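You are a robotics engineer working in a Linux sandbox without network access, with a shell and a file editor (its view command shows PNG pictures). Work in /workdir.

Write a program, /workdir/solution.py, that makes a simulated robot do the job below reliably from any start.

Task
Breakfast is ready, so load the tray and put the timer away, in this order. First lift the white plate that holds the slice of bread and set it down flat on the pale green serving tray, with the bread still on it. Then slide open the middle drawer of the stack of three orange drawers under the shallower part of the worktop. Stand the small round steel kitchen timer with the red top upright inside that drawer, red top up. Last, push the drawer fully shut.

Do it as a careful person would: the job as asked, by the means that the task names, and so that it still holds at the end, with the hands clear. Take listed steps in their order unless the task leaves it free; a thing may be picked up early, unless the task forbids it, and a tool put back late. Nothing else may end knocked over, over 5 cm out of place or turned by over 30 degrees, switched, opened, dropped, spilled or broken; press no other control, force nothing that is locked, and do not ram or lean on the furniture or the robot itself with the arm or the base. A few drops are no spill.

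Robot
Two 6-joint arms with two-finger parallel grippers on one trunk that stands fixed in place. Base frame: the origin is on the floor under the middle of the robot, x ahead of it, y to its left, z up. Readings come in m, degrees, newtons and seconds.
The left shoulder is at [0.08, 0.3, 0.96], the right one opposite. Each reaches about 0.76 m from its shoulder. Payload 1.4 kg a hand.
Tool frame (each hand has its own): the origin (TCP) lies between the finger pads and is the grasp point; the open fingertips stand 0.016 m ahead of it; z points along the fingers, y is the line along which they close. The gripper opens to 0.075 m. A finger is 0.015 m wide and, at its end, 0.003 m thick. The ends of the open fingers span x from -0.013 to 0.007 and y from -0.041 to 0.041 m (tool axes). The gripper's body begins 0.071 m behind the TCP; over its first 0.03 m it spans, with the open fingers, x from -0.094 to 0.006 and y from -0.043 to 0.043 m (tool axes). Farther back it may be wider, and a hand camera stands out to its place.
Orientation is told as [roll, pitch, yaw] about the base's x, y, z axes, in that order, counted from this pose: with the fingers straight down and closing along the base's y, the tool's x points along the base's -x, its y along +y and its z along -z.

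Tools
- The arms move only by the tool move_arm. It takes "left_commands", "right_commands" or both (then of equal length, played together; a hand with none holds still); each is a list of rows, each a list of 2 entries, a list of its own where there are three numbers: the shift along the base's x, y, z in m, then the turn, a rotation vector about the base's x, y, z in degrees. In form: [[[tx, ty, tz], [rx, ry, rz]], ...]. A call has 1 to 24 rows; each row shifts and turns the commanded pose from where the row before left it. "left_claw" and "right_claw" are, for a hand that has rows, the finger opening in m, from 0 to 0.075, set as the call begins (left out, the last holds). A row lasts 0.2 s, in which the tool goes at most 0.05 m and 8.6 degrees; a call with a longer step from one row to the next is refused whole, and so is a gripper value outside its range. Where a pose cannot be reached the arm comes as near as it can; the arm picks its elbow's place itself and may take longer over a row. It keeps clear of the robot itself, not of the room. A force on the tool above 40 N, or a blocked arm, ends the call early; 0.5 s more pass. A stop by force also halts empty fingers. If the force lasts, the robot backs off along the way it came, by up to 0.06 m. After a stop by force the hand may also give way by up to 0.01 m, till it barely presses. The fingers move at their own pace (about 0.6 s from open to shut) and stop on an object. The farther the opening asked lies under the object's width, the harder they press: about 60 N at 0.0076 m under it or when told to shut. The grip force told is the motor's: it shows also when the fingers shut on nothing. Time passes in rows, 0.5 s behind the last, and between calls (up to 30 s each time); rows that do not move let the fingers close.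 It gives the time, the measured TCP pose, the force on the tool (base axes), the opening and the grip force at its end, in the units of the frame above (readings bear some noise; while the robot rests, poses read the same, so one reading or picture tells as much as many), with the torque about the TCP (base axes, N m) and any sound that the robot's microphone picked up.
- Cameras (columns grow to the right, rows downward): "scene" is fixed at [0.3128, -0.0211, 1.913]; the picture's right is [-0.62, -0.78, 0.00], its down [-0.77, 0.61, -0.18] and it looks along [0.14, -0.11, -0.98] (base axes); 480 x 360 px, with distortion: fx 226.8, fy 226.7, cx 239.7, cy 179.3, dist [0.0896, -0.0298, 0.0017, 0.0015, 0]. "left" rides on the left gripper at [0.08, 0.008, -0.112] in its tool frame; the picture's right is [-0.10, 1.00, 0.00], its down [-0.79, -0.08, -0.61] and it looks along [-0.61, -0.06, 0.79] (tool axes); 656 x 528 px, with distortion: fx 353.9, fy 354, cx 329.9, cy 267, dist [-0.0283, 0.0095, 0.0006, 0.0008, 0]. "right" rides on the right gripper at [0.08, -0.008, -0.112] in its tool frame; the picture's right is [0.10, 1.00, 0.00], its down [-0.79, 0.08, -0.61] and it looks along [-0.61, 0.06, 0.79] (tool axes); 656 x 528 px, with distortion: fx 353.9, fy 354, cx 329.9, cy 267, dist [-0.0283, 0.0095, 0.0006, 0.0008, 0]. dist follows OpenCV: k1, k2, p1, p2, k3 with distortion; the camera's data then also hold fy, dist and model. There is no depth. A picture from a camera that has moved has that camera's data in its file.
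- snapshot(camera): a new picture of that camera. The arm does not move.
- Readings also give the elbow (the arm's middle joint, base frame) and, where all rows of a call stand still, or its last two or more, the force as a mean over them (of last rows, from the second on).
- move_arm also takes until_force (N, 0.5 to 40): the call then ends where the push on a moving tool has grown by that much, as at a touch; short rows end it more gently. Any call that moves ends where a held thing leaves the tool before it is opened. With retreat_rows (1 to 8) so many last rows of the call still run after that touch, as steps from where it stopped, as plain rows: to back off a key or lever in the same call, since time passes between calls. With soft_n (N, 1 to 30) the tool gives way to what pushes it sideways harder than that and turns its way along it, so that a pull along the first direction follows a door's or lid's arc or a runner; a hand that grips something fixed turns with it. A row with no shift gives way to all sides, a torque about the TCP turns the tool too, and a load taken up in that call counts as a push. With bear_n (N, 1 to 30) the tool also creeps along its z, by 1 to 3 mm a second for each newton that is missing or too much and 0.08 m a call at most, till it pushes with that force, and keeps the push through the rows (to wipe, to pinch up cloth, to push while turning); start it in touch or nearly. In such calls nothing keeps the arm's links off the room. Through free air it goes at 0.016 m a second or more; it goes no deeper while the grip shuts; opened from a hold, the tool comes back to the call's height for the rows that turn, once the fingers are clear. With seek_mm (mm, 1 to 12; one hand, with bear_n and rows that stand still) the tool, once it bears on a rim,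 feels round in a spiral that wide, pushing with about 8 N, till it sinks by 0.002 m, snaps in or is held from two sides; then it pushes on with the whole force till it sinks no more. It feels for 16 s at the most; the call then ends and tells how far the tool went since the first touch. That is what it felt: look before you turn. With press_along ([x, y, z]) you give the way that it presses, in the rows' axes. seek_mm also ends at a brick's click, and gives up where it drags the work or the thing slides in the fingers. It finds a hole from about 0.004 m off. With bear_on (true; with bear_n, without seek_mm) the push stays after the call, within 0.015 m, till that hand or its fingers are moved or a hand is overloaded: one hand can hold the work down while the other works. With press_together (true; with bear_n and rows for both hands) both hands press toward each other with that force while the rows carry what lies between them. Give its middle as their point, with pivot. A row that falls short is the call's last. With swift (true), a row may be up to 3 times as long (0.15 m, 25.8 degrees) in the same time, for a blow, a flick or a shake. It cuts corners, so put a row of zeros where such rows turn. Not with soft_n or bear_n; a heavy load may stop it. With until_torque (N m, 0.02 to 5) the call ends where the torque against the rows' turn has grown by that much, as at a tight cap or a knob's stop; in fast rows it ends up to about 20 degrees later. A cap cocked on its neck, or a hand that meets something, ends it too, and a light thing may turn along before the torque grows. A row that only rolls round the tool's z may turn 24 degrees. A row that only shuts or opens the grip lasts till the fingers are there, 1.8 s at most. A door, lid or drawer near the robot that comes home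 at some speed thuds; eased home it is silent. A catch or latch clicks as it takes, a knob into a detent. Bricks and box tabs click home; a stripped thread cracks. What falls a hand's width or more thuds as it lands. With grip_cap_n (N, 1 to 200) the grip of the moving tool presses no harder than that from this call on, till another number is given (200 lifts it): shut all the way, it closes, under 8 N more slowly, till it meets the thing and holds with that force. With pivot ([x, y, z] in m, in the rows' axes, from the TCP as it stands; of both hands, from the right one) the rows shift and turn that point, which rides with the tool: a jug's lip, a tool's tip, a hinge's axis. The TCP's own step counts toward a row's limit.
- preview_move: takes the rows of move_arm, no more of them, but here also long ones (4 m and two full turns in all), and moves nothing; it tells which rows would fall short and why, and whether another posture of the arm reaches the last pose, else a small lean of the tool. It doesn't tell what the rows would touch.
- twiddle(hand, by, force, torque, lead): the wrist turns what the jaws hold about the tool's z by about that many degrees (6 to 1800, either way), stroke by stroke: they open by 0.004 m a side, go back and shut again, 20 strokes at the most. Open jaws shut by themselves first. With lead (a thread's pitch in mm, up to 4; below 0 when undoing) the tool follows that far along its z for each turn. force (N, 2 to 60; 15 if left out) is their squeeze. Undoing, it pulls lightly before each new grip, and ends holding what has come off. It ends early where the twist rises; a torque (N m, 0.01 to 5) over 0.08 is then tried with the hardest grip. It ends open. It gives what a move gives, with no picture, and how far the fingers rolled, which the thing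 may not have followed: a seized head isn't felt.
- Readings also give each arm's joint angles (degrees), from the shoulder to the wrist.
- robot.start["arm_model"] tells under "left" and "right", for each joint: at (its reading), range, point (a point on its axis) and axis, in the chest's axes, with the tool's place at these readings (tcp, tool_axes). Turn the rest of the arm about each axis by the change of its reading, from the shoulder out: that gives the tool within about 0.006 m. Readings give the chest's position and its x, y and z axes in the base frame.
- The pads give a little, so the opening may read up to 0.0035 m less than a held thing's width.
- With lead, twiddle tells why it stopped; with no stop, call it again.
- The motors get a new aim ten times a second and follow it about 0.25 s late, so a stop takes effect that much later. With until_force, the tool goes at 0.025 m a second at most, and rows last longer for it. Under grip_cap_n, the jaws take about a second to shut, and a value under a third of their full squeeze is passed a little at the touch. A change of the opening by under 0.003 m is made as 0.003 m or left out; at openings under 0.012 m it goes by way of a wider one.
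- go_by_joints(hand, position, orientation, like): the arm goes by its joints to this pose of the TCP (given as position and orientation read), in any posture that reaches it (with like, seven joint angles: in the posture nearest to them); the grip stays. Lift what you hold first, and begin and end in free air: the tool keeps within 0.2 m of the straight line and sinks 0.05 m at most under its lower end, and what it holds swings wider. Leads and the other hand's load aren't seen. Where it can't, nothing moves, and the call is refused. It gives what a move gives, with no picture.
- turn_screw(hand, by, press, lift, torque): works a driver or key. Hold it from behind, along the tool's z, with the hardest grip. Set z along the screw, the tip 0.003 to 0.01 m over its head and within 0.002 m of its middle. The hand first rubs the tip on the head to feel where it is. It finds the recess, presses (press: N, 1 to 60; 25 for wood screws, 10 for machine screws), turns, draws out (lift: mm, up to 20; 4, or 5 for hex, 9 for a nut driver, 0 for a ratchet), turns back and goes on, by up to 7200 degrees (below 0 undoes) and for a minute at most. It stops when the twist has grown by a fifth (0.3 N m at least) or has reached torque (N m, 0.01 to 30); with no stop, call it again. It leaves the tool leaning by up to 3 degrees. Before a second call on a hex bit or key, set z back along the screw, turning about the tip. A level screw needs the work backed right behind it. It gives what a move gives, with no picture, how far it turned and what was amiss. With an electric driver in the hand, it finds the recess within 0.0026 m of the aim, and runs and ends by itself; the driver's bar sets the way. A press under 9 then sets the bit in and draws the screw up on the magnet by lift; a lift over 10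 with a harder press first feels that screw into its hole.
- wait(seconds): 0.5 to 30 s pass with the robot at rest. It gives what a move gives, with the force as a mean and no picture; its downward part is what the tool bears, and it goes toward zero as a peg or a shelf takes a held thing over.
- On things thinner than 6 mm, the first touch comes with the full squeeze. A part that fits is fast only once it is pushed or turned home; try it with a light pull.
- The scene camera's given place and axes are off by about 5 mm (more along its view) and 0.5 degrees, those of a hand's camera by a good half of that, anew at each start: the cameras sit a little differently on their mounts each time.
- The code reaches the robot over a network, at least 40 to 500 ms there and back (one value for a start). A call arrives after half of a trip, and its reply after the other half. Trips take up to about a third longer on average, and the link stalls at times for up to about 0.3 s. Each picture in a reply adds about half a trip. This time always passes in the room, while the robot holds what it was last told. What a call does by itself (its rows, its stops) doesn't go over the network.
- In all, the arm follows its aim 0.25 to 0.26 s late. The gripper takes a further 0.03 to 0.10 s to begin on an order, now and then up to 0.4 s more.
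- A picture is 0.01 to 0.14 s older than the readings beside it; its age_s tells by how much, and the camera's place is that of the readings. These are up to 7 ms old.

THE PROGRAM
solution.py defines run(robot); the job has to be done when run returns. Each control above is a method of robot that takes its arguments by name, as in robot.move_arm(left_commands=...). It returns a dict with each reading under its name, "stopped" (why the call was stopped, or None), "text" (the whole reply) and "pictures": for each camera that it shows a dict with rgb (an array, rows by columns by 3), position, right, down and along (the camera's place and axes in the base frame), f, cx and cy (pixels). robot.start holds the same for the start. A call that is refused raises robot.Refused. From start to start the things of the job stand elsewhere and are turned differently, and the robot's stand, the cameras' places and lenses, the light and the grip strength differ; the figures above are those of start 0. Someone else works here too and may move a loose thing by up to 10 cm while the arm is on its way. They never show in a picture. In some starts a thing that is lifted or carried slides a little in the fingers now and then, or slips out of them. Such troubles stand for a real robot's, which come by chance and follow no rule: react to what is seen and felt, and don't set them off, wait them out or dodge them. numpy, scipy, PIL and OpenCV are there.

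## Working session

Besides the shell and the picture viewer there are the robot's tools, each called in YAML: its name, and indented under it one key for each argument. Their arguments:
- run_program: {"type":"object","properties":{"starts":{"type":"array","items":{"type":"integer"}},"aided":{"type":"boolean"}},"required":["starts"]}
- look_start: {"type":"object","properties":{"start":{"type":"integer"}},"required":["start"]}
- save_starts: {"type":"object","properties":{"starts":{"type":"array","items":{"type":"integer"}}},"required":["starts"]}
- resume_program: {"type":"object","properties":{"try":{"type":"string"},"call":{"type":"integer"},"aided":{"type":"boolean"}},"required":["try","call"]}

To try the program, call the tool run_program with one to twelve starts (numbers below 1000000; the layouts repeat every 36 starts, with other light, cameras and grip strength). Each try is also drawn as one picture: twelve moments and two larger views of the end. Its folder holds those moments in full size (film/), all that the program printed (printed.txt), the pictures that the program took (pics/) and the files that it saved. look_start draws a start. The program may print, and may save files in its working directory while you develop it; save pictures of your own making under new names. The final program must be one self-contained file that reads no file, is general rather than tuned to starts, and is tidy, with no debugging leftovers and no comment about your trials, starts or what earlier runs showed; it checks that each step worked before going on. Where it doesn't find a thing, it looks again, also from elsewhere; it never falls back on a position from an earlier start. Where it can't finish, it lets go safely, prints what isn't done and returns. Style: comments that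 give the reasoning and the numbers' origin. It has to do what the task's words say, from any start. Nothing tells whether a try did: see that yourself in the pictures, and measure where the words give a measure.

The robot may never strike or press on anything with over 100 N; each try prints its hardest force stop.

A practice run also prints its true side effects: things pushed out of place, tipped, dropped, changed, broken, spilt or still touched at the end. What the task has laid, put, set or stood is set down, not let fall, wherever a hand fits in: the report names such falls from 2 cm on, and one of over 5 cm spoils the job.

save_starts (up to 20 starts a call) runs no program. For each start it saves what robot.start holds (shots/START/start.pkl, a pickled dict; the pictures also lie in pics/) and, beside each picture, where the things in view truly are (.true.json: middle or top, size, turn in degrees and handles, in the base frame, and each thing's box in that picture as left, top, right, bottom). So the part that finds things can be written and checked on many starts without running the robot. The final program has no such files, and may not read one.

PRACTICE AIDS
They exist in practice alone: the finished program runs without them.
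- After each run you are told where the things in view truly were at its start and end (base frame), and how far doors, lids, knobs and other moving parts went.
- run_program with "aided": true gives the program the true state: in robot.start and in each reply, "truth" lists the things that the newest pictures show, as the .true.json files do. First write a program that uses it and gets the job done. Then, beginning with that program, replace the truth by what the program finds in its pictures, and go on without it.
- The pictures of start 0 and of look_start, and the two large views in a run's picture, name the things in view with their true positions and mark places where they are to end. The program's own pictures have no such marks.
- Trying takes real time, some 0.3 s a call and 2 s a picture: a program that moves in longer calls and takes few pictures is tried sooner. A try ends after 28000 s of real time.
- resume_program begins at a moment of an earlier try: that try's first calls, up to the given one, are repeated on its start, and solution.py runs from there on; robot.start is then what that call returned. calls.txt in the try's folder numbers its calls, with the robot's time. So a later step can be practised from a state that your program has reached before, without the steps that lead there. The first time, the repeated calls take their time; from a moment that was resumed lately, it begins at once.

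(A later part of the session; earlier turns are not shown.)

```bash
cd /workdir/dev; ls; wc -l p*.py; cat build.sh; cat p0_head.py p1_arm.py
```

```text
an4.py
an5.py
bak1
base.py
build.sh
data.py
dbg.py
e1.py
e2.py
e3.py
e4.py
e5.py
e6.py
e7.py
e8.py
e9.py
ed.py
fd.py
fit2.py
fit3.py
h1.py
h2.py
h3.py
lib.py
mont.py
p0_head.py
p1_arm.py
p2_see.py
p3_plan.py
p4_job.py
plot.py
r1.py
r2.py
reach.py
rp.py
see.py
side.py
sm.sh
t1.py
t10.py
t11.py
t12.py
t13.py
t14.py
t15.py
t16.py
t17.py
t18.py
t19.py
t2.py
t20.py
t21.py
t3.py
t4.py
t5.py
t6.py
t7.py
t8.py
t9.py
tall.sh
tsee.py
   38 p0_head.py
  241 p1_arm.py
  238 p2_see.py
   51 p3_plan.py
  741 p4_job.py
   12 plot.py
 1321 total
cd /workdir/dev
cat p0_head.py p1_arm.py p2_see.py p3_plan.py p4_job.py dbg.py > lib.py
if [ "$1" = final ]; then cat p0_head.py p1_arm.py p2_see.py p3_plan.py p4_job.py | grep -v '#D$' > ../solution.py; else cat lib.py $1 > ../solution.py; fi
python3 -m py_compile ../solution.py
"""Set the plate on the tray, open the middle drawer, stand the timer in it and shut it again.

The scene camera gives the places to about 1 cm. The hand cameras refine the plate and the timer
relative to the fingers, and the drawer is found by touch.
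"""
import collections
import functools
import itertools

import cv2
import numpy as np
from scipy.spatial.transform import Rotation

X, Y, UP = np.eye(3)

# The furniture, measured in the pictures and by touch. The kitchen frame lies on the floor under
# the outer corner of the worktop's step, with x into the cabinets and y to the left.
WORKTOP, SLAB = 0.914, 0.038            # height and thickness of the stone
STEP = 0.152                            # the shallower part's edge
FRONT, MIDDLE = 0.174, 0.249            # face and middle of the drawer stack
PANEL, PANEL_TOP = 0.021, 0.680         # the middle drawer's front: thickness and top edge
GAP = 0.022                             # the slit above it, its only handle
DRAWER_FLOOR = 0.452                    # with the towel that lies in it
DRAWER_HALF, DRAWER_BACK = 0.184, 0.49  # inside: half the width, and the back wall behind the face

# The things, measured in the pictures.
PLATE_RADIUS, PLATE_TOP = 0.1, 0.934
RIM_SLOPE, PLATE_WEIGHT = 21, 4.1       # degrees; N, from the arm's sag under it
TRAY_HALF, TRAY_TOP, TRAY_FLOOR = (0.2, 0.154), 0.933, 0.917
TIMER_RADIUS, TIMER_HEIGHT = 0.031, 0.064
CAP_HEIGHT = 0.058                      # the middle of the red top, above the foot
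TIMER_WEIGHT = 1.0


class Unfinished(Exception):
    """A step cannot be completed."""


# ---------------------------------------------------------------- the arms

# Link lengths and joint ranges as robot.start["arm_model"] gives them. The joints here are
# base yaw, shoulder, elbow, wrist pitch, wrist yaw and roll, in degrees.
UPPER_ARM, FOREARM, ELBOW_BEND, WRIST, HAND, TCP_OFFSET = 0.264, 0.2523, 13.75, 0.074, 0.1662, 0.0442
# The elbow is kept 10 degrees from straight: beyond, it can snap through to its other side.
LOWEST = np.array([-140, -88, 24, -88, -88, -118])
HIGHEST = np.array([140, 118, 175, 88, 88, 118])
SIDE = {'left': 1, 'right': -1}
FINGERS_DOWN = np.diag([-1.0, 1.0, -1.0])
TIP = 0.016                                             # fingertips ahead of the TCP
# Measured from how far each joint rests from its command: after moves either way, and pressing.
FRICTION = np.array([0.3, 0.7, 0.5, 0.6, 0.4, 0.35])    # degrees
STIFFNESS = np.array([80, 80, 80, 10, 10, 10])          # N m / rad


def rotation(vector):
    return Rotation.from_rotvec(vector, degrees=True).as_matrix()


def turn(yaw):
    c, s = np.cos(np.radians(yaw)), np.sin(np.radians(yaw))
    return np.array([[c, -s, 0], [s, c, 0], [0, 0, 1]])


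def cross(a, b):
    """For two single vectors; the planners call it too often for numpy's."""
    return np.array([a[1] * b[2] - a[2] * b[1], a[2] * b[0] - a[0] * b[2], a[0] * b[1] - a[1] * b[0]])


def bearing(vector):
    return np.degrees(np.arctan2(vector[1], vector[0]))


def attitude(heading, tilt, spin):
    """Tool axes: fingers raised by tilt from straight down toward the heading, spun about themselves.
    At spin 0 they close level with the camera below; at +90 the camera is on their right."""
    return turn(heading) @ rotation(-tilt * Y) @ turn(spin) @ FINGERS_DOWN


def shoulder(hand):
    return np.array([0.06, 0.3 * SIDE[hand], 0.96])


def forward(hand, q):
    """TCP, tool axes and the places of shoulder, elbow and both wrist joints."""
    yaw, upper, elbow, pitch, sway, roll = np.radians(q)
    out = np.array([np.cos(yaw), np.sin(yaw), 0])

    def along(angle):
        return np.sin(angle) * out + np.cos(angle) * UP

    slope = upper + elbow + pitch
    joints = np.cumsum([shoulder(hand) + 0.02 * out, UPPER_ARM * along(upper),
                        FOREARM * along(upper + elbow - np.radians(ELBOW_BEND)), WRIST * along(slope)], 0)
    z = np.cos(sway) * along(slope) + np.sin(sway) * cross(UP, out)
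    x = along(slope + np.pi / 2)
    x = np.cos(roll) * x + np.sin(roll) * cross(z, x)
    return joints[-1] + HAND * z + TCP_OFFSET * x, np.column_stack([x, cross(z, x), z]), joints


def inverse(hand, position, axes):
    """Joints for a pose, elbow up. Out of reach gives an elbow below its range."""
    x, _, z = axes.T
    wrist = position - HAND * z - TCP_OFFSET * x - shoulder(hand)
    yaw = np.arctan2(wrist[1], wrist[0])
    out = np.array([np.cos(yaw), np.sin(yaw), 0])
    slope = (np.arctan2(z @ out, z[2]) + np.pi / 4) % (2 * np.pi) - np.pi / 4
    r, h = wrist @ out - 0.02 - WRIST * np.sin(slope), wrist[2] - WRIST * np.cos(slope)
    bend = np.arccos(np.clip((r * r + h * h - UPPER_ARM ** 2 - FOREARM ** 2) / (2 * UPPER_ARM * FOREARM), -1, 1))
    upper = np.arctan2(r, h) - np.arctan2(FOREARM * np.sin(bend), UPPER_ARM + FOREARM * np.cos(bend))
    elbow = bend + np.radians(ELBOW_BEND)
    level = np.cos(slope) * out - np.sin(slope) * UP
    return np.degrees([yaw, upper, elbow, slope - upper - elbow, np.arcsin(np.clip(z @ cross(UP, out), -1, 1)),
                       np.arctan2(x @ cross(z, level), x @ level)])


def joint_margin(q):
    return min((q - LOWEST).min(), (HIGHEST - q).min())


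def within_range(q):
    """Shoulder and wrist make up for a stretch that is cut short, so the hand stays on its line."""
    return np.clip(q + max(0, LOWEST[2] - q[2]) * np.array([0, -0.5, 1, -0.5, 0, 0]), LOWEST, HIGHEST)


def deflection(hand, q, force, point):
    """How far the commands must lead the joints to exert a force at a point of the tool frame."""
    def place(joints):
        position, axes, _ = forward(hand, joints)
        return position + axes @ point
    levers = np.array([place(q + 0.01 * d) - place(q) for d in np.eye(6)]) / np.radians(0.01)
    return np.degrees(levers @ force / STIFFNESS)


class Arm:
    """One soft arm. Commands lead each joint by its friction and by the sag seen in the last free move."""

    def __init__(self, robot, hand):
        self.robot, self.hand = robot, hand
        self.read(robot.start)
        self.command = self.q
        self.sag = np.zeros(6)
        self.lead = np.zeros(6)         # the part of the command that exerts a wanted force

    def read(self, reply):
        self.position = np.array(reply[self.hand + '_position'])
        self.axes = Rotation.from_euler('xyz', reply[self.hand + '_orientation'], degrees=True).as_matrix() @ FINGERS_DOWN
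        self.q = inverse(self.hand, self.position, self.axes)
        self.inverted = reply[self.hand + '_joint angles'][3] < ELBOW_BEND
        self.force = np.array(reply[self.hand + '_wrist_force'])
        self.width = reply[self.hand + '_width']
        self.squeeze = reply[self.hand + '_grasp_force']
        self.stopped = reply.get('stopped')

    def holds(self):
        return self.squeeze > 10 and self.width > 0.002

    def point(self, offset):
        return self.position + self.axes @ offset

    def jump(self, q):
        """A move by joints: the only one that sets the command to a known pose."""
        position, axes, _ = forward(self.hand, q)
        angles = Rotation.from_matrix(axes @ FINGERS_DOWN).as_euler('xyz', degrees=True)
        # The robot counts mirrored for the two arms, and has a seventh, fixed joint.
        side = SIDE[self.hand]
        like = np.array([-side * q[0], q[1], 0, q[2], q[3], 90 + side * q[4], -side * q[5]])
        self.read(self.robot.go_by_joints(hand=self.hand, position=position.tolist(), orientation=angles.tolist(),
                                          like=like.tolist()))
        self.command = self.q if self.stopped else q
        self.sag, self.lead = np.zeros(6), np.zeros(6)

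    def line(self, position, axes, step):
        """Joints along the straight way to a pose, starting and ending gently."""
        swing = Rotation.from_matrix(axes @ self.axes.T).as_rotvec(degrees=True)
        length = max(np.linalg.norm(position - self.position), np.linalg.norm(swing) * 0.005)
        return [inverse(self.hand, self.position + t * (position - self.position), rotation(t * swing) @ self.axes)
                for t in ease(length / step)]

    def arc(self, q, step):
        """Joints along the straight way in joint space; a degree counts as 8 mm."""
        return [self.q + t * (q - self.q) for t in ease(np.abs(q - self.q).max() * 0.008 / step)]

    def aims(self, path, force=(0, 0, 0), at=(0, 0, TIP)):
        """For each row of a path of joints: the command, its share that exerts the force (one for
        all rows, or one for each) at a tool point, and the side of each joint's friction band."""
        before = self.q
        grind = np.clip((self.command - self.q - self.sag - self.lead) / FRICTION, -1, 1)
        rest = self.command - self.q - FRICTION * grind - self.sag
        for i, (q, push) in enumerate(zip(path, np.broadcast_to(force, (len(path), 3)))):
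            grind = np.clip(grind + (q - before) / 0.05, -1, 1)
            lead = deflection(self.hand, q, push, at)
            fade = max(0, 1 - (i + 1) / min(len(path), 4))
            yield within_range(q + self.sag + FRICTION * grind + fade * rest + (1 - fade) * lead), lead, grind
            before = q

    def follow(self, path, free=True, claw=None, **load):
        """Plays a path of joints. False if the robot stopped it."""
        if self.inverted:
            self.jump(within_range(self.q))
        start = self.q
        commands, leads, grinds = zip(*self.aims(path, **load))
        self.lead, grind = leads[-1], grinds[-1]
        if not self.send(commands, claw):
            return False
        if free:
            # A joint that moved to the end rests at the edge of its friction band; one that
            # did not follow lies inside the band, which therefore reaches at least that far.
            driven = (np.abs(grind) > 0.99) & ((np.abs(self.q - start) > 0.1) | ((path[-1] - self.q) * grind > 0))
            seen = self.command - self.q - self.lead - FRICTION * grind
            self.sag = np.clip(np.where(driven, seen, self.sag), -4, 4)
        return True

    def send(self, commands, claw=None):
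        options = {} if claw is None else {self.hand + '_claw': claw}
        poses = [forward(self.hand, self.command)[:2]]
        rows = []
        for q in commands:
            position, axes, _ = forward(self.hand, q)
            shift = position - poses[-1][0]
            swing = Rotation.from_matrix(axes @ poses[-1][1].T).as_rotvec(degrees=True)
            # A row may be 0.05 m and 8.6 degrees long.
            parts = int(max(np.linalg.norm(shift) / 0.048, np.linalg.norm(swing) / 8.4)) + 1
            for _ in range(parts):
                rows.append([(shift / parts).tolist(), (swing / parts).tolist()])
                poses.append((poses[-1][0] + shift / parts, rotation(swing / parts) @ poses[-1][1]))
        for first in range(0, len(rows), 24):
            reply = self.robot.move_arm(**{self.hand + '_commands': rows[first:first + 24]}, **options)
            self.read(reply)
            lag(self, poses[min(first + 24, len(rows))], commands[-1])  #D
            # After a stop, or a row that fell short, the robot goes on from where the arm is.
            if self.stopped or 'out of reach' in reply['text']:
                self.command, self.lead = self.q, np.zeros(6)
                return False
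        self.command = commands[-1]
        return True

    def go(self, position, axes=None, step=0.03, **options):
        return self.follow(self.line(position, self.axes if axes is None else axes, step), **options)

    def settle(self, position, axes, within=0.002, step=0.03, **options):
        """A free move, corrected from the readings till the TCP rests at the pose."""
        for _ in range(4):
            if not self.go(position, axes, step, **options):
                return False
            if np.linalg.norm(position - self.position) < within:
                break
        return True

    def feel(self, direction, reach, firm=1, **load):
        """Advances in steps of 3 mm. True at a touch: where the arm is soft, the tool stands 5 mm
        behind its command; where it is stiff (up to 5 N a mm), the push has grown by 8 N, twice what
        friction varies by. Both limits are multiplied by firm."""
        start = self.position
        travels = np.arange(0.003, reach, 0.003)
        path = [inverse(self.hand, start + travel * direction, self.axes) for travel in travels]
        made, pushes = [0, 0], []
        for travel, (command, self.lead, _) in zip(travels, list(self.aims(path, **load))):
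            if not self.send([command]):
                return True
            made.append((self.position - start) @ direction)
            pushes.append(-self.force @ direction)
            log('      feel', travel, made[-1], self.position, self.force)  #D
            stands = travel - made[-1] > 0.005 * firm and made[-1] - made[-3] < 0.003
            if stands or len(pushes) > 2 and pushes[-1] > np.median(pushes[:-1]) + 8 * firm:
                return True
        return False

    def grip(self, width):
        """Moves the fingers with the arm's command unchanged."""
        self.send([self.command] * 3, width)


def ease(rows):
    """Shares of the way after each row, slow at both ends, none longer than 1 / rows."""
    n = int(rows) + 3
    speed = np.minimum(np.minimum(np.arange(1, n + 1), np.arange(n, 0, -1)), 3)
    return np.cumsum(speed) / speed.sum()
```

```bash
cd /workdir/dev; cat p2_see.py
```

```text
# ---------------------------------------------------------------- seeing

def project(pic, points):
    """Pixel columns and rows of base-frame points (OpenCV lens model)."""
    c = (points - np.array(pic['position'])) @ np.array([pic['right'], pic['down'], pic['along']]).T
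    x, y = c[..., 0] / c[..., 2], c[..., 1] / c[..., 2]
    k1, k2, p1, p2, k3 = pic.get('dist', np.zeros(5))
    r = x * x + y * y
    gain = 1 + r * (k1 + r * (k2 + r * k3))
    u = pic['f'] * (x * gain + 2 * p1 * x * y + p2 * (r + 2 * x * x)) + pic['cx']
    v = pic.get('fy', pic['f']) * (y * gain + p1 * (r + 2 * y * y) + 2 * p2 * x * y) + pic['cy']
    # Far outside the field of view the lens polynomial folds back into the picture.
    seen = (r < 2.2) & (c[..., 2] > 0)
    return np.where(seen, u, -9), np.where(seen, v, -9)


def sample(pic, layer, points):
    """A layer of the picture at base-frame points (rows x columns x 3); NaN out of view."""
    u, v = project(pic, points)
    return cv2.remap(layer, u.astype(np.float32), v.astype(np.float32), cv2.INTER_LINEAR,
                     borderValue=float('nan'))


def log_colours(pic):
    """Logarithms of red, green and blue: their differences do not depend on light or colour cast."""
    return cv2.split(np.log(cv2.GaussianBlur(pic['rgb'].astype(np.float32), (0, 0), 0.8) + 12))


def placed(poses, points):
    """A shape's points at each of the poses (x, y, yaw)."""
    c, s = np.cos(np.radians(poses[:, 2:])), np.sin(np.radians(poses[:, 2:]))
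    x, y, z = points.T
    return np.stack([poses[:, :1] + c * x - s * y, poses[:, 1:2] + s * x + c * y, z + 0 * c], -1)


def contrast(pic, layer, outer, inner, cap):
    """How much higher the layer is at the inner points than at the outer ones, as a share of cap.
    Capping each pair lets a long faint outline win over a short strong one, and an arm that hides
    a part costs only that part."""
    return np.nan_to_num(np.clip((sample(pic, layer, inner) - sample(pic, layer, outer)) / cap, -1, 1))


def fit(score, centre, span, step):
    """The pose with the highest score, and that score: a grid first, then ever closer trials round
    the best 25. The score is told how far from an outline to sample, which shrinks with them."""
    step = np.array(step, float)
    axes = [c + s * np.arange(-round(w / s), round(w / s) + 1) if s else [c] for c, w, s in zip(centre, span, step)]
    poses = np.stack(np.meshgrid(*axes), -1).reshape(-1, len(step))
    random = np.random.default_rng(0)
    for scale in (1, 0.7, 0.5, 0.35, 0.25, 0.15, 0.1):
        reach = step[0] * max(scale, 0.35)
        scores = np.concatenate([score(part, reach) for part in np.array_split(poses, len(poses) // 4000 + 1)])
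        best = poses[np.argsort(-scores)[:25]]
        trials = np.repeat(best, 40, 0)
        poses = np.vstack([best, trials + 0.4 * scale * step * random.normal(size=trials.shape)])
    return best[0], scores.max()


def strip(start, end, z, n):
    """n points along a level line, and the unit normal on its right."""
    a, b = np.array([*start, z]), np.array([*end, z])
    return np.linspace(a, b, n), np.tile(np.cross(b - a, UP) / np.linalg.norm(b - a), (n, 1))


def ring(radius, z, n=40):
    a = np.linspace(0, 2 * np.pi, n, endpoint=False)
    return np.column_stack([radius * np.cos(a), radius * np.sin(a), np.full(n, z)])


def find_worktop(pic):
    """Pose of the outer corner of the worktop's step. The stone is far bluer than the orange wood
    and the tan floor that show beyond its edge."""
    red, _, blue = log_colours(pic)
    blue[redness(pic) > 0.2] = np.nan      # the timer may stand at the edge

    def score(poses, reach):
        # A camera beyond an edge sees the slab's side face too, so the outline is the lower edge.
        eye = turn(-poses[0, 2]) @ (pic['position'] - np.append(poses[0, :2], 0))
        lower = np.array([eye[0] < STEP, eye[1] > 0, eye[0] < 0]) & (reach < 0.012)
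        z = WORKTOP - SLAB * lower
        edges = [strip((STEP, 0.45), (STEP, 0.01), z[0], 18), strip((STEP - 0.01, 0), (0.01, 0), z[1], 7),
                 strip((0, -0.01), (0, -0.55), z[2], 22)]
        line, out = (np.vstack(part) for part in zip(*edges))
        sides = placed(poses, line + reach * out), placed(poses, line - reach * out)
        return (contrast(pic, blue, *sides, 0.25) + contrast(pic, blue - red, *sides, 0.1)).mean(1) / 2

    return fit(score, (0.45, 0, 0), (0.25, 0.6, 60), (0.015, 0.015, 3))


def find_plate(pic, centre, span, top=PLATE_TOP):
    """The white disc is bluer than its shadow and what it stands on, and bluer than the bread."""
    red, _, blue = log_colours(pic)

    def score(poses, reach):
        rim = [placed(poses, ring(PLATE_RADIUS + side * max(reach, 0.005), top)) for side in (1, -1)]
        bread = [placed(poses, ring(radius, top)) for radius in (0.033, PLATE_RADIUS - 0.018)]
        return (contrast(pic, blue, *rim, 0.2) + contrast(pic, blue - red, *rim, 0.1)
                + contrast(pic, blue - red, *bread, 0.15)).mean(1) / 3

    pose, quality = fit(score, (*centre[:2], 0), (span, span, 0), (0.01, 0.01, 0))
    return pose[:2], quality


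def has_bread(pic, plate):
    """Whether a third of the plate's middle is browner than the china round it (by about 0.25 in logs)."""
    red, _, blue = log_colours(pic)
    middle, china = (sample(pic, red - blue, np.append(plate, 0) + [ring(r, PLATE_TOP) for r in radii])
                     for radii in ((0.02, 0.04, 0.06), (0.085,)))
    return np.nanpercentile(middle, 67) - np.nanpercentile(china, 25) > 0.1


def find_rim(pic, centre, span):
    """The plate's rim in a hand camera's slanting view: its centre and upward normal. The normal
    shows how the hand is truly turned. The plate is pinker than the stone and the shadow round it,
    and its near edge, seen 3 mm under the top, is lighter than that shadow."""
    red, green, blue = log_colours(pic)
    pink = cv2.GaussianBlur(red + blue - 2 * green, (0, 0), 1.5)
    rim = ring(PLATE_RADIUS, 0, 72)
    near = np.clip(rim @ turn(bearing(pic['position'] - centre)) @ X / PLATE_RADIUS - 0.4, 0, 0.3) / 0.3
    rim[:, 2] = -0.003 * near

    def score(poses, reach):
        u, v = project(pic, poses[:, None, :3] + rim + (poses[:, 3:] @ rim[:, :2].T)[..., None] * UP)
        du, dv = (np.roll(w, -1, 1) - np.roll(w, 1, 1) for w in (u, v))
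        across = reach / np.maximum(np.hypot(du, dv), 1e-6)

        def rise(layer, cap, scale):
            """Sampled across the outline in the picture, where a metre of reach is scale pixels."""
            inner, outer = (cv2.remap(layer, np.float32(u + side * across * dv), np.float32(v - side * across * du),
                                      cv2.INTER_LINEAR, borderValue=float('nan')) for side in (scale, -scale))
            return np.nan_to_num(np.clip((inner - outer) / cap, -1, 1))
        light = near * rise(green, 0.35, 700) + (1 - near) * 0.6 * np.abs(rise(green, 0.06, 500))
        return (0.65 * rise(pink, 0.035, 1000) + 0.35 * light).mean(1)

    pose, quality = fit(score, (*centre, 0, 0), (span, span, span, 0.08, 0.08), (0.009, 0.009, 0.004, 0.04, 0.04))
    normal = np.append(-pose[3:], 1)
    return pose[:3], normal / np.linalg.norm(normal), quality


def find_tray(pic, stone, centre, span):
    """The tray is less blue than the stone (by 0.11 in logs). Floor, wood and bread are so too, but
    redder than the stone; the green cloth by the sink is darker (by 0.2 to 0.4)."""
    layers = log_colours(pic)
    red, green, blue = (layer - np.nanmedian(sample(pic, layer, stone[None])) for layer in layers)
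    pale_green = np.clip((green - blue) / 0.08, 0, 1) * (green - red > -0.015) * (green > -0.25)
    a, b = TRAY_HALF
    edges = [strip((a, 0.04 - b), (a, b - 0.04), TRAY_TOP, 8), strip((a - 0.04, b), (0.04 - a, b), TRAY_TOP, 12),
             strip((-a, b - 0.04), (-a, 0.04 - b), TRAY_TOP, 8), strip((0.04 - a, -b), (a - 0.04, -b), TRAY_TOP, 12)]
    line, out = (np.vstack(part) for part in zip(*edges))

    def score(poses, reach):
        return contrast(pic, pale_green, placed(poses, line + reach * out), placed(poses, line - reach * out), 1).mean(1)

    return fit(score, (*centre[:2], 0), (span, span, 90), (0.016, 0.016, 5))


def redness(pic):
    """High on the timer's top. Orange wood has as much red, but far more green than blue."""
    red, green, blue = log_colours(pic)
    return red - green - np.abs(green - blue)


def find_timer(pic, centre, span):
    """The foot of a timer that stands upright at the centre's height, from its red disc."""
    layer = redness(pic)

    def score(poses, _):
        sides = [placed(poses, ring(TIMER_RADIUS + d, centre[2] + CAP_HEIGHT, 16)) for d in (0.01, -0.012)]
        return contrast(pic, layer, *sides, 1.5).mean(1)

    pose, quality = fit(score, (*centre[:2], 0), (span, span, 0), (0.008, 0.008, 0))
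    return np.append(pose[:2], centre[2]), quality


def edge_field(pic):
    """Each pixel's edge direction as a vector at twice its angle, so that it doesn't matter which
    side is lighter. Its length nears 1 on any edge that stands out from the cameras' grain."""
    logs = cv2.merge(log_colours(pic))
    dx, dy = (cv2.Sobel(logs, -1, *order, scale=1 / 8) for order in ((1, 0), (0, 1)))
    xx, yy, xy = (cv2.GaussianBlur(product.sum(2), (0, 0), 0.8) for product in (dx * dx, dy * dy, dx * dy))
    return np.dstack([yy - xx, -2 * xy]) / (xx + yy + 0.012 ** 2)[..., None]


def bow(radius, z, first=-162, last=162):
    a = np.radians(np.linspace(first, last, 10))
    return np.column_stack([radius * np.cos(a), radius * np.sin(a), np.full(10, z)])


# The timer's edges about its middle, z along its axis and x toward the camera, each with the range
# of the camera direction's z in which it shows.
TIMER_EDGES = [(bow(0.0285, -0.032, -80, 80), -2, 0.4), (bow(0.029, -0.032, 80, 280), -2, -0.2),    # underside
               (bow(0.031, -0.029, -80, 80), -2, 1),                                                # its chamfer
               (bow(0.031, 0.004, -75, 75), -1, 1),                                                 # ring under the dial
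               (bow(0.0303, 0.02, -80, 80), -0.97, 2), (bow(0.029, 0.027, 80, 280), 0.2, 2),        # red cap
               *((np.linspace((0.005, y, -0.03), (0.005, y, 0.02), 10), -1, 1) for y in (0.0303, -0.0303))]
# Points on the rounded cap, and their outward normals times their areas (the whole top has 1).
CAP_POINTS = np.vstack([bow(0.03, 0.022), bow(0.028, 0.027), bow(0.023, 0.0305), bow(0.013, 0.032)])
CAP_FACETS = np.vstack([bow(0.028, 0.005), bow(0.026, 0.02), bow(0.014, 0.029), bow(0, 0.042)])


def fit_timer(pic, middle, span, leans=(0, 90, 180)):
    """The timer in a hand camera, upright, on its side or on its head: its middle, its axis, and a
    score that is over 0.8 for it and under 0.7 for the drawer and its checked towel. The steel
    mirrors what is round it, so only its edges count, and the red where the cap should be."""
    eye = np.array(pic['position'])
    field, red = edge_field(pic), np.clip((redness(pic) - 0.25) / 0.15, -1, 1)
    pixels = pic['f'] / np.linalg.norm(middle - eye)
    blurred = functools.cache(lambda reach: cv2.GaussianBlur(field, (0, 0), 0.3 * reach * pixels))
    lines, lowest, highest = (np.array(part) for part in zip(*TIMER_EDGES))

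    def axis_of(yaw, lean):
        yaw, lean = np.radians(yaw), np.radians(lean)
        return np.sin(lean) * (np.cos(yaw) * X + np.sin(yaw) * Y) + np.cos(lean) * UP

    def score(poses, reach, lean):
        places, axis = poses[:, :3], axis_of(poses[:, 3:], lean)
        distance = np.linalg.norm(eye - places, axis=1)
        across = np.cross(axis, eye - places)
        across /= np.linalg.norm(across, axis=1, keepdims=True)
        frame = np.stack([np.cross(across, axis), across, axis], 1)
        view = np.einsum('nij,nj->ni', frame, (eye - places) / distance[:, None])
        u, v = project(pic, places[:, None, None] + lines @ frame[:, None])
        du, dv = np.diff(u), np.diff(v)
        halfway = (np.float32(w[..., 1:] - dw / 2).reshape(len(poses), -1) for w, dw in ((u, du), (v, dv)))
        seen = cv2.remap(blurred(reach), *halfway, cv2.INTER_LINEAR).reshape(*du.shape, 2)
        length = np.hypot(du, dv) + 1e-6
        # A piece of edge counts by its length, and a little against the pose where there is none.
        along = (seen[..., 0] * (du * du - dv * dv) + seen[..., 1] * 2 * du * dv) / length - 0.15 * length
        shows = np.clip((view[:, 2:] - lowest) * 8, 0, 1) * np.clip((highest - view[:, 2:]) * 8, 0, 1)
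        edges = ((along * (length < 60)).sum(2) * shows).sum(1) * distance / (2 * np.pi * TIMER_RADIUS * pic['f'])
        area = np.maximum(view @ CAP_FACETS.T, 0)
        reds = np.nan_to_num(sample(pic, red, places[:, None] + CAP_POINTS @ frame))
        return edges + (reds * area).sum(1) / np.sqrt(area.sum(1) + 0.02)

    fits = [(*fit(functools.partial(score, lean=lean), (*middle, 0), (*span, 180), (0.008,) * 3 + (15 * (lean == 90),)),
             lean) for lean in leans]
    pose, quality, lean = max(fits, key=lambda found: found[1])
    return pose[:3], axis_of(pose[3], lean), quality
```

```bash
cd /workdir/dev; cat p3_plan.py; sed -n 1,380p p4_job.py
```

```text
# ---------------------------------------------------------------- keeping clear

# Balls (x, y, z, radius in the tool frame) round the gripper's body, the wrist motor and the camera.
HAND_BALLS = np.array([[x, y, -0.092, 0.028] for x in (-0.018, -0.07) for y in (-0.02, 0.02)]
                      + [[-0.044, 0, -0.13, 0.036], [0.08, 0, -0.122, 0.024], [0.03, 0, -0.125, 0.012]])


def box(origin, yaw, low, high):
    """A box between two corners given in a frame at origin, turned by yaw."""
    low, high = np.array(low), np.array(high)
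    return np.append(origin[:2], 0) + turn(yaw) @ (low + high) / 2, turn(yaw), (high - low) / 2


# The robot's shoulder plate, its column and the camera's mast, as the scene camera shows them.
TRUNK = [box((0, 0), 0, (-0.06, -0.42, 0.86), (0.18, 0.42, 0.89)),
         box((0, 0), 0, (-0.05, -0.07, 0), (0.12, 0.07, 0.86)),
         box((0, 0), 0, (-0.05, -0.03, 0.89), (0.01, 0.03, 2))]


def clearance(hand, q, boxes, width=0.075, tips=False):
    """Least distance from the arm to the boxes. Fingertips are left out where they are meant to touch."""
    position, axes, (top, elbow, pitch, sway) = forward(hand, q)
    fingers = [[-0.012, side * (width / 2 + 0.012), -0.052, 0.02] for side in (1, -1)]
    if tips:
        fingers += [[0, side * width / 2, 0, 0.02] for side in (1, 0, -1)]
    balls = np.vstack([HAND_BALLS, fingers])
    # The motor that sways the hand stands 0.12 m out of the back of the wrist.
    motor = sway + 0.086 * cross(sway - pitch, turn(q[0]) @ Y) / WRIST
    centres = np.vstack([position + balls[:, :3] @ axes.T, [sway, motor, (top + 3 * elbow) / 4], np.linspace(elbow, pitch, 6)])
    radii = np.r_[balls[:, 3], 0.04, 0.038, 0.04, 0.05, [0.04] * 5]
    middles, sides, halves = (np.array(part) for part in zip(*boxes))
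    outside = np.abs((centres - middles[:, None]) @ sides) - halves[:, None]
    return (np.linalg.norm(np.maximum(outside, 0), axis=2) + np.minimum(outside.max(2), 0) - radii).min()


def room(hand, poses, boxes, width=0.075):
    """How much room the tightest of the poses has, in m; a degree left in a joint counts as 3 mm.
    More than 0.04 m is no better, an arm nearly stretched is hard to steer, and brushing against
    something counts threefold."""
    least = 0.04
    for pose in poses:
        q = inverse(hand, *pose)
        short = np.linalg.norm(forward(hand, q)[0] - pose[0])
        least = min(least, 0.003 * joint_margin(within_range(q) if q[2] < LOWEST[2] else q), 0.002 * (q[2] - 26) - short)
        if least < -0.06:
            break
        gap = clearance(hand, q, boxes, width)
        least = min(least, gap, 3 * gap)
    return least


# ---------------------------------------------------------------- the job

OPEN = 0.075
RIM_OPENING = 0.03      # lets the upper finger pass over the rim while the lower one skims the stone
RIM_DEPTH = 0.025       # a grip this deep holds the plate level and stays clear of the bread
GRIP_TO_PLATE = PLATE_RADIUS - RIM_DEPTH + TIP * np.cos(np.radians(RIM_SLOPE))
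# Radius, height and side step of the two looks at the rim; the step brings all of it into view.
RIM_VIEWS = (0.14, 0.065, 0.04), (0.125, 0.025, 0.035)
DRAWER_DRAG = 4.5       # N, from how far it bends the wrist: 9 mm a newton at the fingertip
# The finger enters the slit within a band of 12 mm, and the readings' height is up to 4 cm off.
SLIT_TRIES = 0.01 * np.array([0, 1, -1, 2, -2, 3, -3, 4, 0.5, -0.5, 1.5, -1.5, 2.5, -2.5, 3.5])
HALFWAY = 0.14          # out by this much or less, the drawer leaves room for a hand before it
HOOK_TILT = 62          # the steepest finger that reaches the back of the slit
TIMER_GRIP = 0.022      # above the foot: on the steel body, below the dial, the tips off the ground
TO_MIDDLE = TIMER_HEIGHT / 2 * UP       # about the same however the timer lies
TIMER_LOAD = dict(force=TIMER_WEIGHT * UP, at=(0, 0, 0))
TIMER_LIFT = 0.03 * UP
ABOVE_DRAWER = PANEL_TOP + 0.08
TOO_FAR = -0.045        # the room of a grip that falls 2 cm short, which the long pads still make

# The room left at both ends, the arm, its hand's axes at both, where the timer is to go, and
# whether it will stand there or is only laid down.
Plan = collections.namedtuple('Plan', 'taking putting arm axes put_axes spot stands')


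def on_worktop(foot):
    return foot[2] > (WORKTOP + DRAWER_FLOOR) / 2


def parked(hand, yaw=80):
    """Folded, high and turned outward, the arm hides nothing of the worktop."""
    return np.array([yaw * SIDE[hand], -25, 125, 45, 0, 0.0])


class Job:
    def __init__(self, robot):
        self.robot = robot
        self.arms = {hand: Arm(robot, hand) for hand in SIDE}
        self.corner = self.heading = None       # the kitchen frame
        self.tray = None                        # its middle and yaw
        self.timer, self.axis = None, UP        # the ground under its middle, and the way its top points
        self.taken = None                       # the pose in which the timer was gripped
        self.opening = 0.0                      # how far the drawer is out
        self.face, self.top = FRONT, PANEL_TOP  # its shut front as the hand's readings have it

    # ------------------------------------------------------------ places and ways

    def at(self, x, y, z):
        """Kitchen frame to base frame."""
        return self.corner + turn(self.heading) @ (x, y, z)

    def local(self, point):
        return turn(-self.heading) @ (point - self.corner)

    def furniture(self):
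        """The robot's trunk and the cabinets, which are hollow behind the open drawer."""
        hollow = DRAWER_BACK - self.opening if self.opening > HALFWAY + 0.05 else 0
        parts = [((0, -2, WORKTOP - SLAB), (1, 0, WORKTOP)), ((0.02, -2, 0), (1, -0.01, WORKTOP)),
                 ((STEP, 0, WORKTOP - SLAB), (1, 2, WORKTOP)), ((FRONT, 0, PANEL_TOP + GAP), (1, 2, WORKTOP)),
                 ((FRONT, 0, 0), (1, MIDDLE - DRAWER_HALF, WORKTOP)), ((FRONT, MIDDLE + DRAWER_HALF, 0), (1, 2, WORKTOP)),
                 ((FRONT + hollow, 0, 0), (1, 2, WORKTOP)),
                 ((0.45, -2, 0), (1, 2, 2))]    # kettle, tap and wall cabinets
        return TRUNK + [box(self.corner, self.heading, *part) for part in parts]

    def drawer(self, wall=0.027):
        """Front and sides of the drawer as far as it is out. Walls made thicker outward keep a
        plan from straddling them."""
        x, right, left = FRONT - self.opening + 0.027, MIDDLE - DRAWER_HALF, MIDDLE + DRAWER_HALF
        parts = [((x - wall, right - wall, 0.39), (x, left + wall, PANEL_TOP)),
                 ((x, right - wall, 0.39), (FRONT, right, 0.66)), ((x, left, 0.39), (FRONT, left + wall, 0.66))]
        return [box(self.corner, self.heading, *part) for part in parts]

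    def things(self):
        a, b = TRAY_HALF
        boxes = [box(self.tray[:2], self.tray[2], (-a, -b, WORKTOP), (a, b, TRAY_TOP))]
        if self.timer is not None and on_worktop(self.timer):
            boxes.append(box(self.timer, self.heading, (-0.03, -0.03, WORKTOP), (0.03, 0.03, WORKTOP + TIMER_HEIGHT)))
        return boxes

    def travel(self, arm, goal, step=0.045, **options):
        """Moves the arm to a set of joint angles, by way of another one if that is safer. Ends
        early where a held thing slips out."""
        boxes = self.furniture() + self.drawer() + self.things()

        def tightest(a, b):
            return min(clearance(arm.hand, q, boxes, tips=True) for q in np.linspace(a, b, 14))

        needed = min(0.05, tightest(arm.q, arm.q), tightest(goal, goal)) - 0.005
        random = np.random.default_rng(0)
        detours = np.clip((arm.q + goal) / 2 + random.normal(size=(300, 6)) * (30, 35, 30, 30, 15, 15),
                          LOWEST + 10, HIGHEST - 10)
        for via in [goal, *sorted(detours, key=lambda q: np.linalg.norm(q - arm.q) + np.linalg.norm(q - goal))]:
            if tightest(arm.q, via) >= needed and tightest(via, goal) >= needed:
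                break
        else:
            raise Unfinished('no free way for the %s arm' % arm.hand)
        log('travel', arm.hand, goal.round(), 'direct' if via is goal else via.round())  #D
        loaded = arm.holds()
        for q in ([] if via is goal else [via]) + [goal]:
            if not arm.follow(arm.arc(q, step), **options):
                if loaded and not arm.holds():
                    return
                raise Unfinished('the %s arm met something on its way' % arm.hand)

    @staticmethod
    def is_parked(arm):
        return np.abs(arm.q - parked(arm.hand)).max() < 5

    def park(self, arm):
        if not self.is_parked(arm):
            self.travel(arm, parked(arm.hand))
            arm.jump(parked(arm.hand))

    @staticmethod
    def way_out(arm):
        """Out of the drawer: back along the fingers till they are 10 cm over its floor, then up."""
        back = arm.position - np.clip(DRAWER_FLOOR + 0.11 - arm.position[2], 0, 0.08) / 0.8 * arm.axes[:, 2]
        return back, np.append(back[:2], ABOVE_DRAWER)

    def back_off(self, arm):
        """Draws the fingers back along themselves and lifts the hand; then parks it."""
        if arm.position[2] > WORKTOP - 0.05:
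            arm.go(arm.position - 0.04 * arm.axes[:, 2], step=0.012, free=False)
            arm.go(arm.position + max(0, WORKTOP + 0.14 - arm.position[2]) * UP)
        elif arm.position[2] < PANEL_TOP and self.local(arm.position)[0] > FRONT - self.opening + PANEL + 0.02:
            axes = arm.axes
            for point in self.way_out(arm):
                arm.go(point, axes, step=0.015, free=False)
        self.park(arm)

    def give_up(self):
        """Clears the hands. The plate rests between calls; a held timer goes back to where it stood."""
        for arm in self.arms.values():
            if arm.holds() and arm.width > TIMER_RADIUS:
                position, axes = self.taken
                for point in (arm.position, position):
                    arm.go(np.append(point[:2], position[2] + 0.04), axes, free=False, **TIMER_LOAD)
                self.set_down(arm)
            elif arm.holds():
                arm.grip(arm.width + 0.01)
            if self.tray is not None and not self.is_parked(arm):
                self.back_off(arm)

    # ------------------------------------------------------------ looking

    def look(self, camera):
        return self.robot.snapshot(camera=camera)['pictures'][camera]

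    def views(self):
        """The scene camera twice, then each hand's camera across the worktop from high up."""
        yield self.look('scene')
        yield self.look('scene')
        for arm in self.arms.values():
            for yaw in (30, 0, -30):
                arm.jump(parked(arm.hand, yaw) + (0, 20, -30, 25, 0, 0))
                yield self.look(arm.hand)
            arm.jump(parked(arm.hand))

    def locate(self, name, finder, enough):
        """Looks till the finder's outline is at least that complete."""
        for pic in self.views():
            found, quality = finder(pic)
            log('locate', name, found, round(quality, 2))  #D
            if quality >= enough:
                for arm in self.arms.values():
                    if not self.is_parked(arm):
                        arm.jump(parked(arm.hand))
                return found
        raise Unfinished('the %s was not found' % name)

    def see_tray(self, pic):
        stone = np.array([self.at(x, y, WORKTOP) for x in np.linspace(0.17, 0.45, 8) for y in np.linspace(-0.25, 0.25, 8)])
        pose, quality = find_tray(pic, stone, self.at(0.22, -0.45, 0), 0.3)
        pose[2] = self.heading + (pose[2] - self.heading + 90) % 180 - 90
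        return pose, quality

    def see_plate(self, pic):
        return find_plate(pic, self.at(0.22, -0.25, 0), 0.5)

    def see_timer(self, pic):
        """The foot of the upright timer, on the worktop or in the open drawer."""
        foot, quality = find_timer(pic, self.at(0.2, -0.1, WORKTOP), 0.5)
        x, y, _ = self.local(foot)
        sightings = [(foot, quality if x > (STEP if y > 0.01 else 0) - 0.01 else 0)]
        if self.opening:
            sightings.append(find_timer(pic, self.at(FRONT - self.opening / 2, MIDDLE, DRAWER_FLOOR), 0.17))
        return max(sightings, key=lambda sighting: sighting[1])

    def survey(self):
        # Straight up is free wherever the hands start; from there they pass over all that is near.
        for arm in self.arms.values():
            arm.go(arm.position + 0.16 * UP, attitude(0, 25, 0))
            arm.jump(parked(arm.hand))
        pose = self.locate('worktop', find_worktop, 0.6)
        self.corner, self.heading = np.append(pose[:2], 0), pose[2]

    # ------------------------------------------------------------ the plate

    def load_tray(self):
        for _ in range(5):
            plate = self.locate('plate', self.see_plate, 0.55)
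            self.tray = self.locate('tray', self.see_tray, 0.35)
            self.timer = self.locate('timer', self.see_timer, 0.4)
            # Flat on the tray's floor, the plate's rim stays within the tray's rim.
            offset = turn(-self.tray[2])[:2, :2] @ (plate - self.tray[:2])
            log('plate in tray', offset)  #D
            if np.all(np.abs(offset) < np.array(TRAY_HALF) - PLATE_RADIUS):
                if not has_bread(self.look('scene'), plate):
                    raise Unfinished('the bread is not on the plate')
                return
            arm, heading, spin = self.plan_plate(plate)
            grasp = self.take_plate(arm, plate, heading, spin)
            if grasp is not None:
                self.deliver_plate(arm, heading, spin, *grasp)
            self.back_off(arm)
        raise Unfinished('the plate did not get onto the tray')

    @staticmethod
    def rim_pose(centre, heading, spin, radius=PLATE_RADIUS - RIM_DEPTH, height=-0.0155, aside=0.0):
        """The pose that has the lower fingertip at that radius, that height from the rim's top and
        that far toward the camera's side."""
        axes = attitude(heading, 90 - RIM_SLOPE - 2, spin)
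        tip = np.array([-aside, np.sign(spin) * (RIM_OPENING / 2 + 0.003), TIP])
        return centre - radius * turn(heading) @ X + height * UP - axes @ tip, axes

    def tray_spot(self):
        """A little beyond the tray's middle, so that the low gripper body comes down inside its rim."""
        return np.append(self.tray[:2], PLATE_TOP) + 0.035 * turn(self.tray[2]) @ X

    def tray_heading(self, heading):
        """Toward the tray's length, as far as that goes without turning the bread much."""
        return heading + np.clip(self.tray[2] - heading, -18, 18)

    def plan_plate(self, plate):
        centre = np.append(plate, PLATE_TOP)
        boxes = TRUNK + self.things()

        def worth(choice):
            hand, heading, spin = choice
            low = [self.rim_pose(centre, heading, spin, *place) for place in ((0.075,), (0.12,), RIM_VIEWS[-1])]
            carried = [self.rim_pose(centre + t * (self.tray_spot() - centre) + 0.06 * UP,
                                     heading + t * (self.tray_heading(heading) - heading), spin) for t in (0, 0.3, 1)]
            return (min(room(hand, low, boxes, RIM_OPENING), room(hand, carried, TRUNK + self.things()[1:], 0))
                    - 0.0002 * abs(heading - self.tray[2]))

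        hand, heading, spin = best = max(itertools.product(SIDE, self.heading + np.arange(-90, 61, 5), (90, -90)), key=worth)
        log('plan plate', best, worth(best))  #D
        if worth(best) < -0.02:
            raise Unfinished("the plate's rim is out of reach")
        return self.arms[hand], heading, spin

    def take_plate(self, arm, plate, heading, spin):
        """Pinches the rim. Gives the hand's turn error and the scene camera's place error, or None."""
        seen = np.append(plate, PLATE_TOP)
        self.travel(arm, inverse(arm.hand, *self.rim_pose(seen, heading, spin, 0.17, 0.12)), claw=RIM_OPENING)
        centre, twist = seen, np.eye(3)
        # The readings were seen up to 33 mm off, mostly in height.
        for view, span in zip(RIM_VIEWS, (0.036, 0.012)):
            position, axes = self.rim_pose(centre, heading, spin, *view)
            arm.go(position, twist @ axes)
            found, normal, quality = find_rim(self.look(arm.hand), arm.position + twist @ (centre - arm.position), span)
            log('rim', found, normal, round(quality, 2), true='side plate')  #D
            if quality < 0.35 or self.disturbed(plate):
                return None
            # The plate lies level, so a tilt in the picture is the error of the hand's reading.
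            twist = rotation(np.degrees(np.cross(UP, normal)))
            centre = arm.position + twist.T @ (found - arm.position)
            log('   centre', centre)  #D
        position, axes = self.rim_pose(centre, heading, spin, 0.118, 0.005)
        arm.go(position, twist @ axes)
        arm.settle(self.rim_pose(centre, heading, spin, 0.118)[0], twist @ axes, step=0.01)
        position, axes = self.rim_pose(centre, heading, spin)
        arm.go(position, twist @ axes, step=0.01, free=False)
        log('in', (arm.position - position) * 1000, true='side plate')  #D
        arm.grip(0.0)
        log('grip', arm.width, arm.position, true='side plate')  #D
        # The rim reads 4 mm thick well inside the pads, and about 1 mm when only its edge is caught.
        if not 0.0034 < arm.width < 0.01:
            arm.grip(RIM_OPENING)
            return None
        return axes.T @ twist @ axes, centre - seen

    def disturbed(self, plate):
        """Whether the plate or the timer beside it is now plainly somewhere else."""
        pic = self.look('scene')
        sightings = (*self.see_plate(pic), plate, 0.55), (*self.see_timer(pic), self.timer, 0.4)
        log('   scene', sightings)  #D
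        return any(quality > enough and np.linalg.norm(now - before) > 0.02 for now, quality, before, enough in sightings)

    def deliver_plate(self, arm, heading, spin, twist, error):
        """Carries the plate to the tray and lets go. It is set down after each way, and only then is
        the tray looked at again, in case it was moved meanwhile."""
        for _ in range(4):
            tray, quality = self.see_tray(self.look('scene'))
            log('   tray', tray, round(quality, 2))  #D
            if quality > 0.4 and np.linalg.norm(tray[:2] - self.tray[:2]) > 0.02:
                self.tray = tray
            start = arm.position + GRIP_TO_PLATE * turn(heading) @ X
            start[2] = PLATE_TOP + error[2]
            way = self.tray_spot() + error - start
            if np.linalg.norm(way) < 0.025:
                break
            self.hop(arm, start, way, heading, self.tray_heading(heading), spin, twist)
            log('hop', arm.width, arm.position, true='side plate')  #D
            if not arm.holds():
                return
            heading = self.tray_heading(heading)
            # Commanded to where it rests, the hand neither bears the plate nor presses on it.
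            for _ in range(2):
                arm.go(arm.position - 0.002 * UP, attitude(heading, 90 - RIM_SLOPE - 1.5, spin) @ twist, free=False)
                log('down', arm.width, arm.position, true='side plate')  #D
        arm.grip(0.014)
        log('open', arm.width, arm.position, true='side plate')  #D

    @staticmethod
    def hop(arm, start, way, heading, final_heading, spin, twist):
        """Lifts, carries and sets down in one call. Bearing the plate takes a lead of 6 to 8 cm, and
        an arm that comes to rest that far from its command is stopped as blocked."""
        rows = np.arange(1, 23)
        shares = np.r_[np.zeros(5), ease(10), np.ones(4)]
        # 4 cm up clears the tray's 19 mm rim by more than the lead is ever wrong.
        lifts = np.interp(rows, (2, 6, 17, 20, 22), (0, 0.04, 0.04, 0.012, TRAY_FLOOR - WORKTOP))
        path = []
        for share, lift in zip(shares, lifts):
            toward = heading + share * (final_heading - heading)
            position = start + share * way - GRIP_TO_PLATE * turn(toward) @ X + (lift - 0.004) * UP
            path.append(inverse(arm.hand, position, attitude(toward, 90 - RIM_SLOPE, spin) @ twist))
        arm.follow(path, free=False, force=np.outer(np.interp(rows, (20, 22), (1, 0.5)), PLATE_WEIGHT * UP),
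                   at=attitude(0, 90 - RIM_SLOPE, spin).T @ (GRIP_TO_PLATE * X))
        if arm.stopped and arm.holds():
            arm.jump(arm.q)     # the arm sank after the stop, so its command has to be set anew

    # ------------------------------------------------------------ the drawer

    def hook_tip(self):
        """The open hand's upper fingertip, in the tool frame."""
        return np.array([0, -np.sign(self.hook[2]) * OPEN / 2, TIP])

    def hook_pose(self, x, z, tilt):
        """The pose that has that fingertip at kitchen x and z."""
        _, y, spin = self.hook
        axes = attitude(self.heading, tilt, spin)
        return self.at(x, y, z) - axes @ self.hook_tip(), axes

    def fingertip(self, arm):
        """Kitchen place of that fingertip."""
        return self.local(arm.point(self.hook_tip()))

    def plan_drawer(self):
        """Chooses the hand and the place on the front, then how far it can pull and with what tilt."""
        boxes = self.furniture()

        def worth(hook):
            self.hook = hook
            poses = [self.hook_pose(FRONT - out, z, tilt)
                     for out, z, tilt in ((0.04, 0.69, HOOK_TILT), (0.0, 0.66, HOOK_TILT), (0.03, 0.68, 34), (0.04, 0.66, 25), (0.12, 0.655, 15))]
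            return room(hook[0], poses, boxes) - 0.12 * abs(hook[1] - MIDDLE) - 0.001 * (hook[2] == 90)

        self.hook = max(itertools.product(SIDE, MIDDLE + np.arange(-0.12, 0.13, 0.04), (90, -90)), key=worth)
        log('plan drawer', self.hook, worth(self.hook))  #D
        if worth(self.hook) > 0:
            for out, tilt in itertools.product((0.37, 0.35, 0.33, 0.31, 0.29), (20, 10, 0, -10)):
                if room(self.hook[0], [self.hook_pose(FRONT + PANEL - out - shy, z, tilt)
                                       for shy, z in ((0, 0.655), (0, 0.74))], boxes) > 0.025:
                    self.pull, self.pull_tilt = out, tilt
                    log('pull', out, tilt)  #D
                    return
        raise Unfinished('the drawer is out of reach')

    def touch_front(self, arm, expected, z=PANEL_TOP - 0.03):
        """Feels for a drawer's face, which pushes it home if it is ajar; gives its kitchen x."""
        arm.settle(*self.hook_pose(expected - 0.03, z, HOOK_TILT), within=0.004)
        if not arm.feel(turn(self.heading) @ X, 0.075):
            raise Unfinished("the drawer's front is not where it was seen")
        x = self.fingertip(arm)[0]
        log('front', self.fingertip(arm), robot_force(arm), true='drawers')  #D
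        arm.go(*self.hook_pose(x - 0.015, z, HOOK_TILT), free=False)
        return x

    def open_drawer(self):
```

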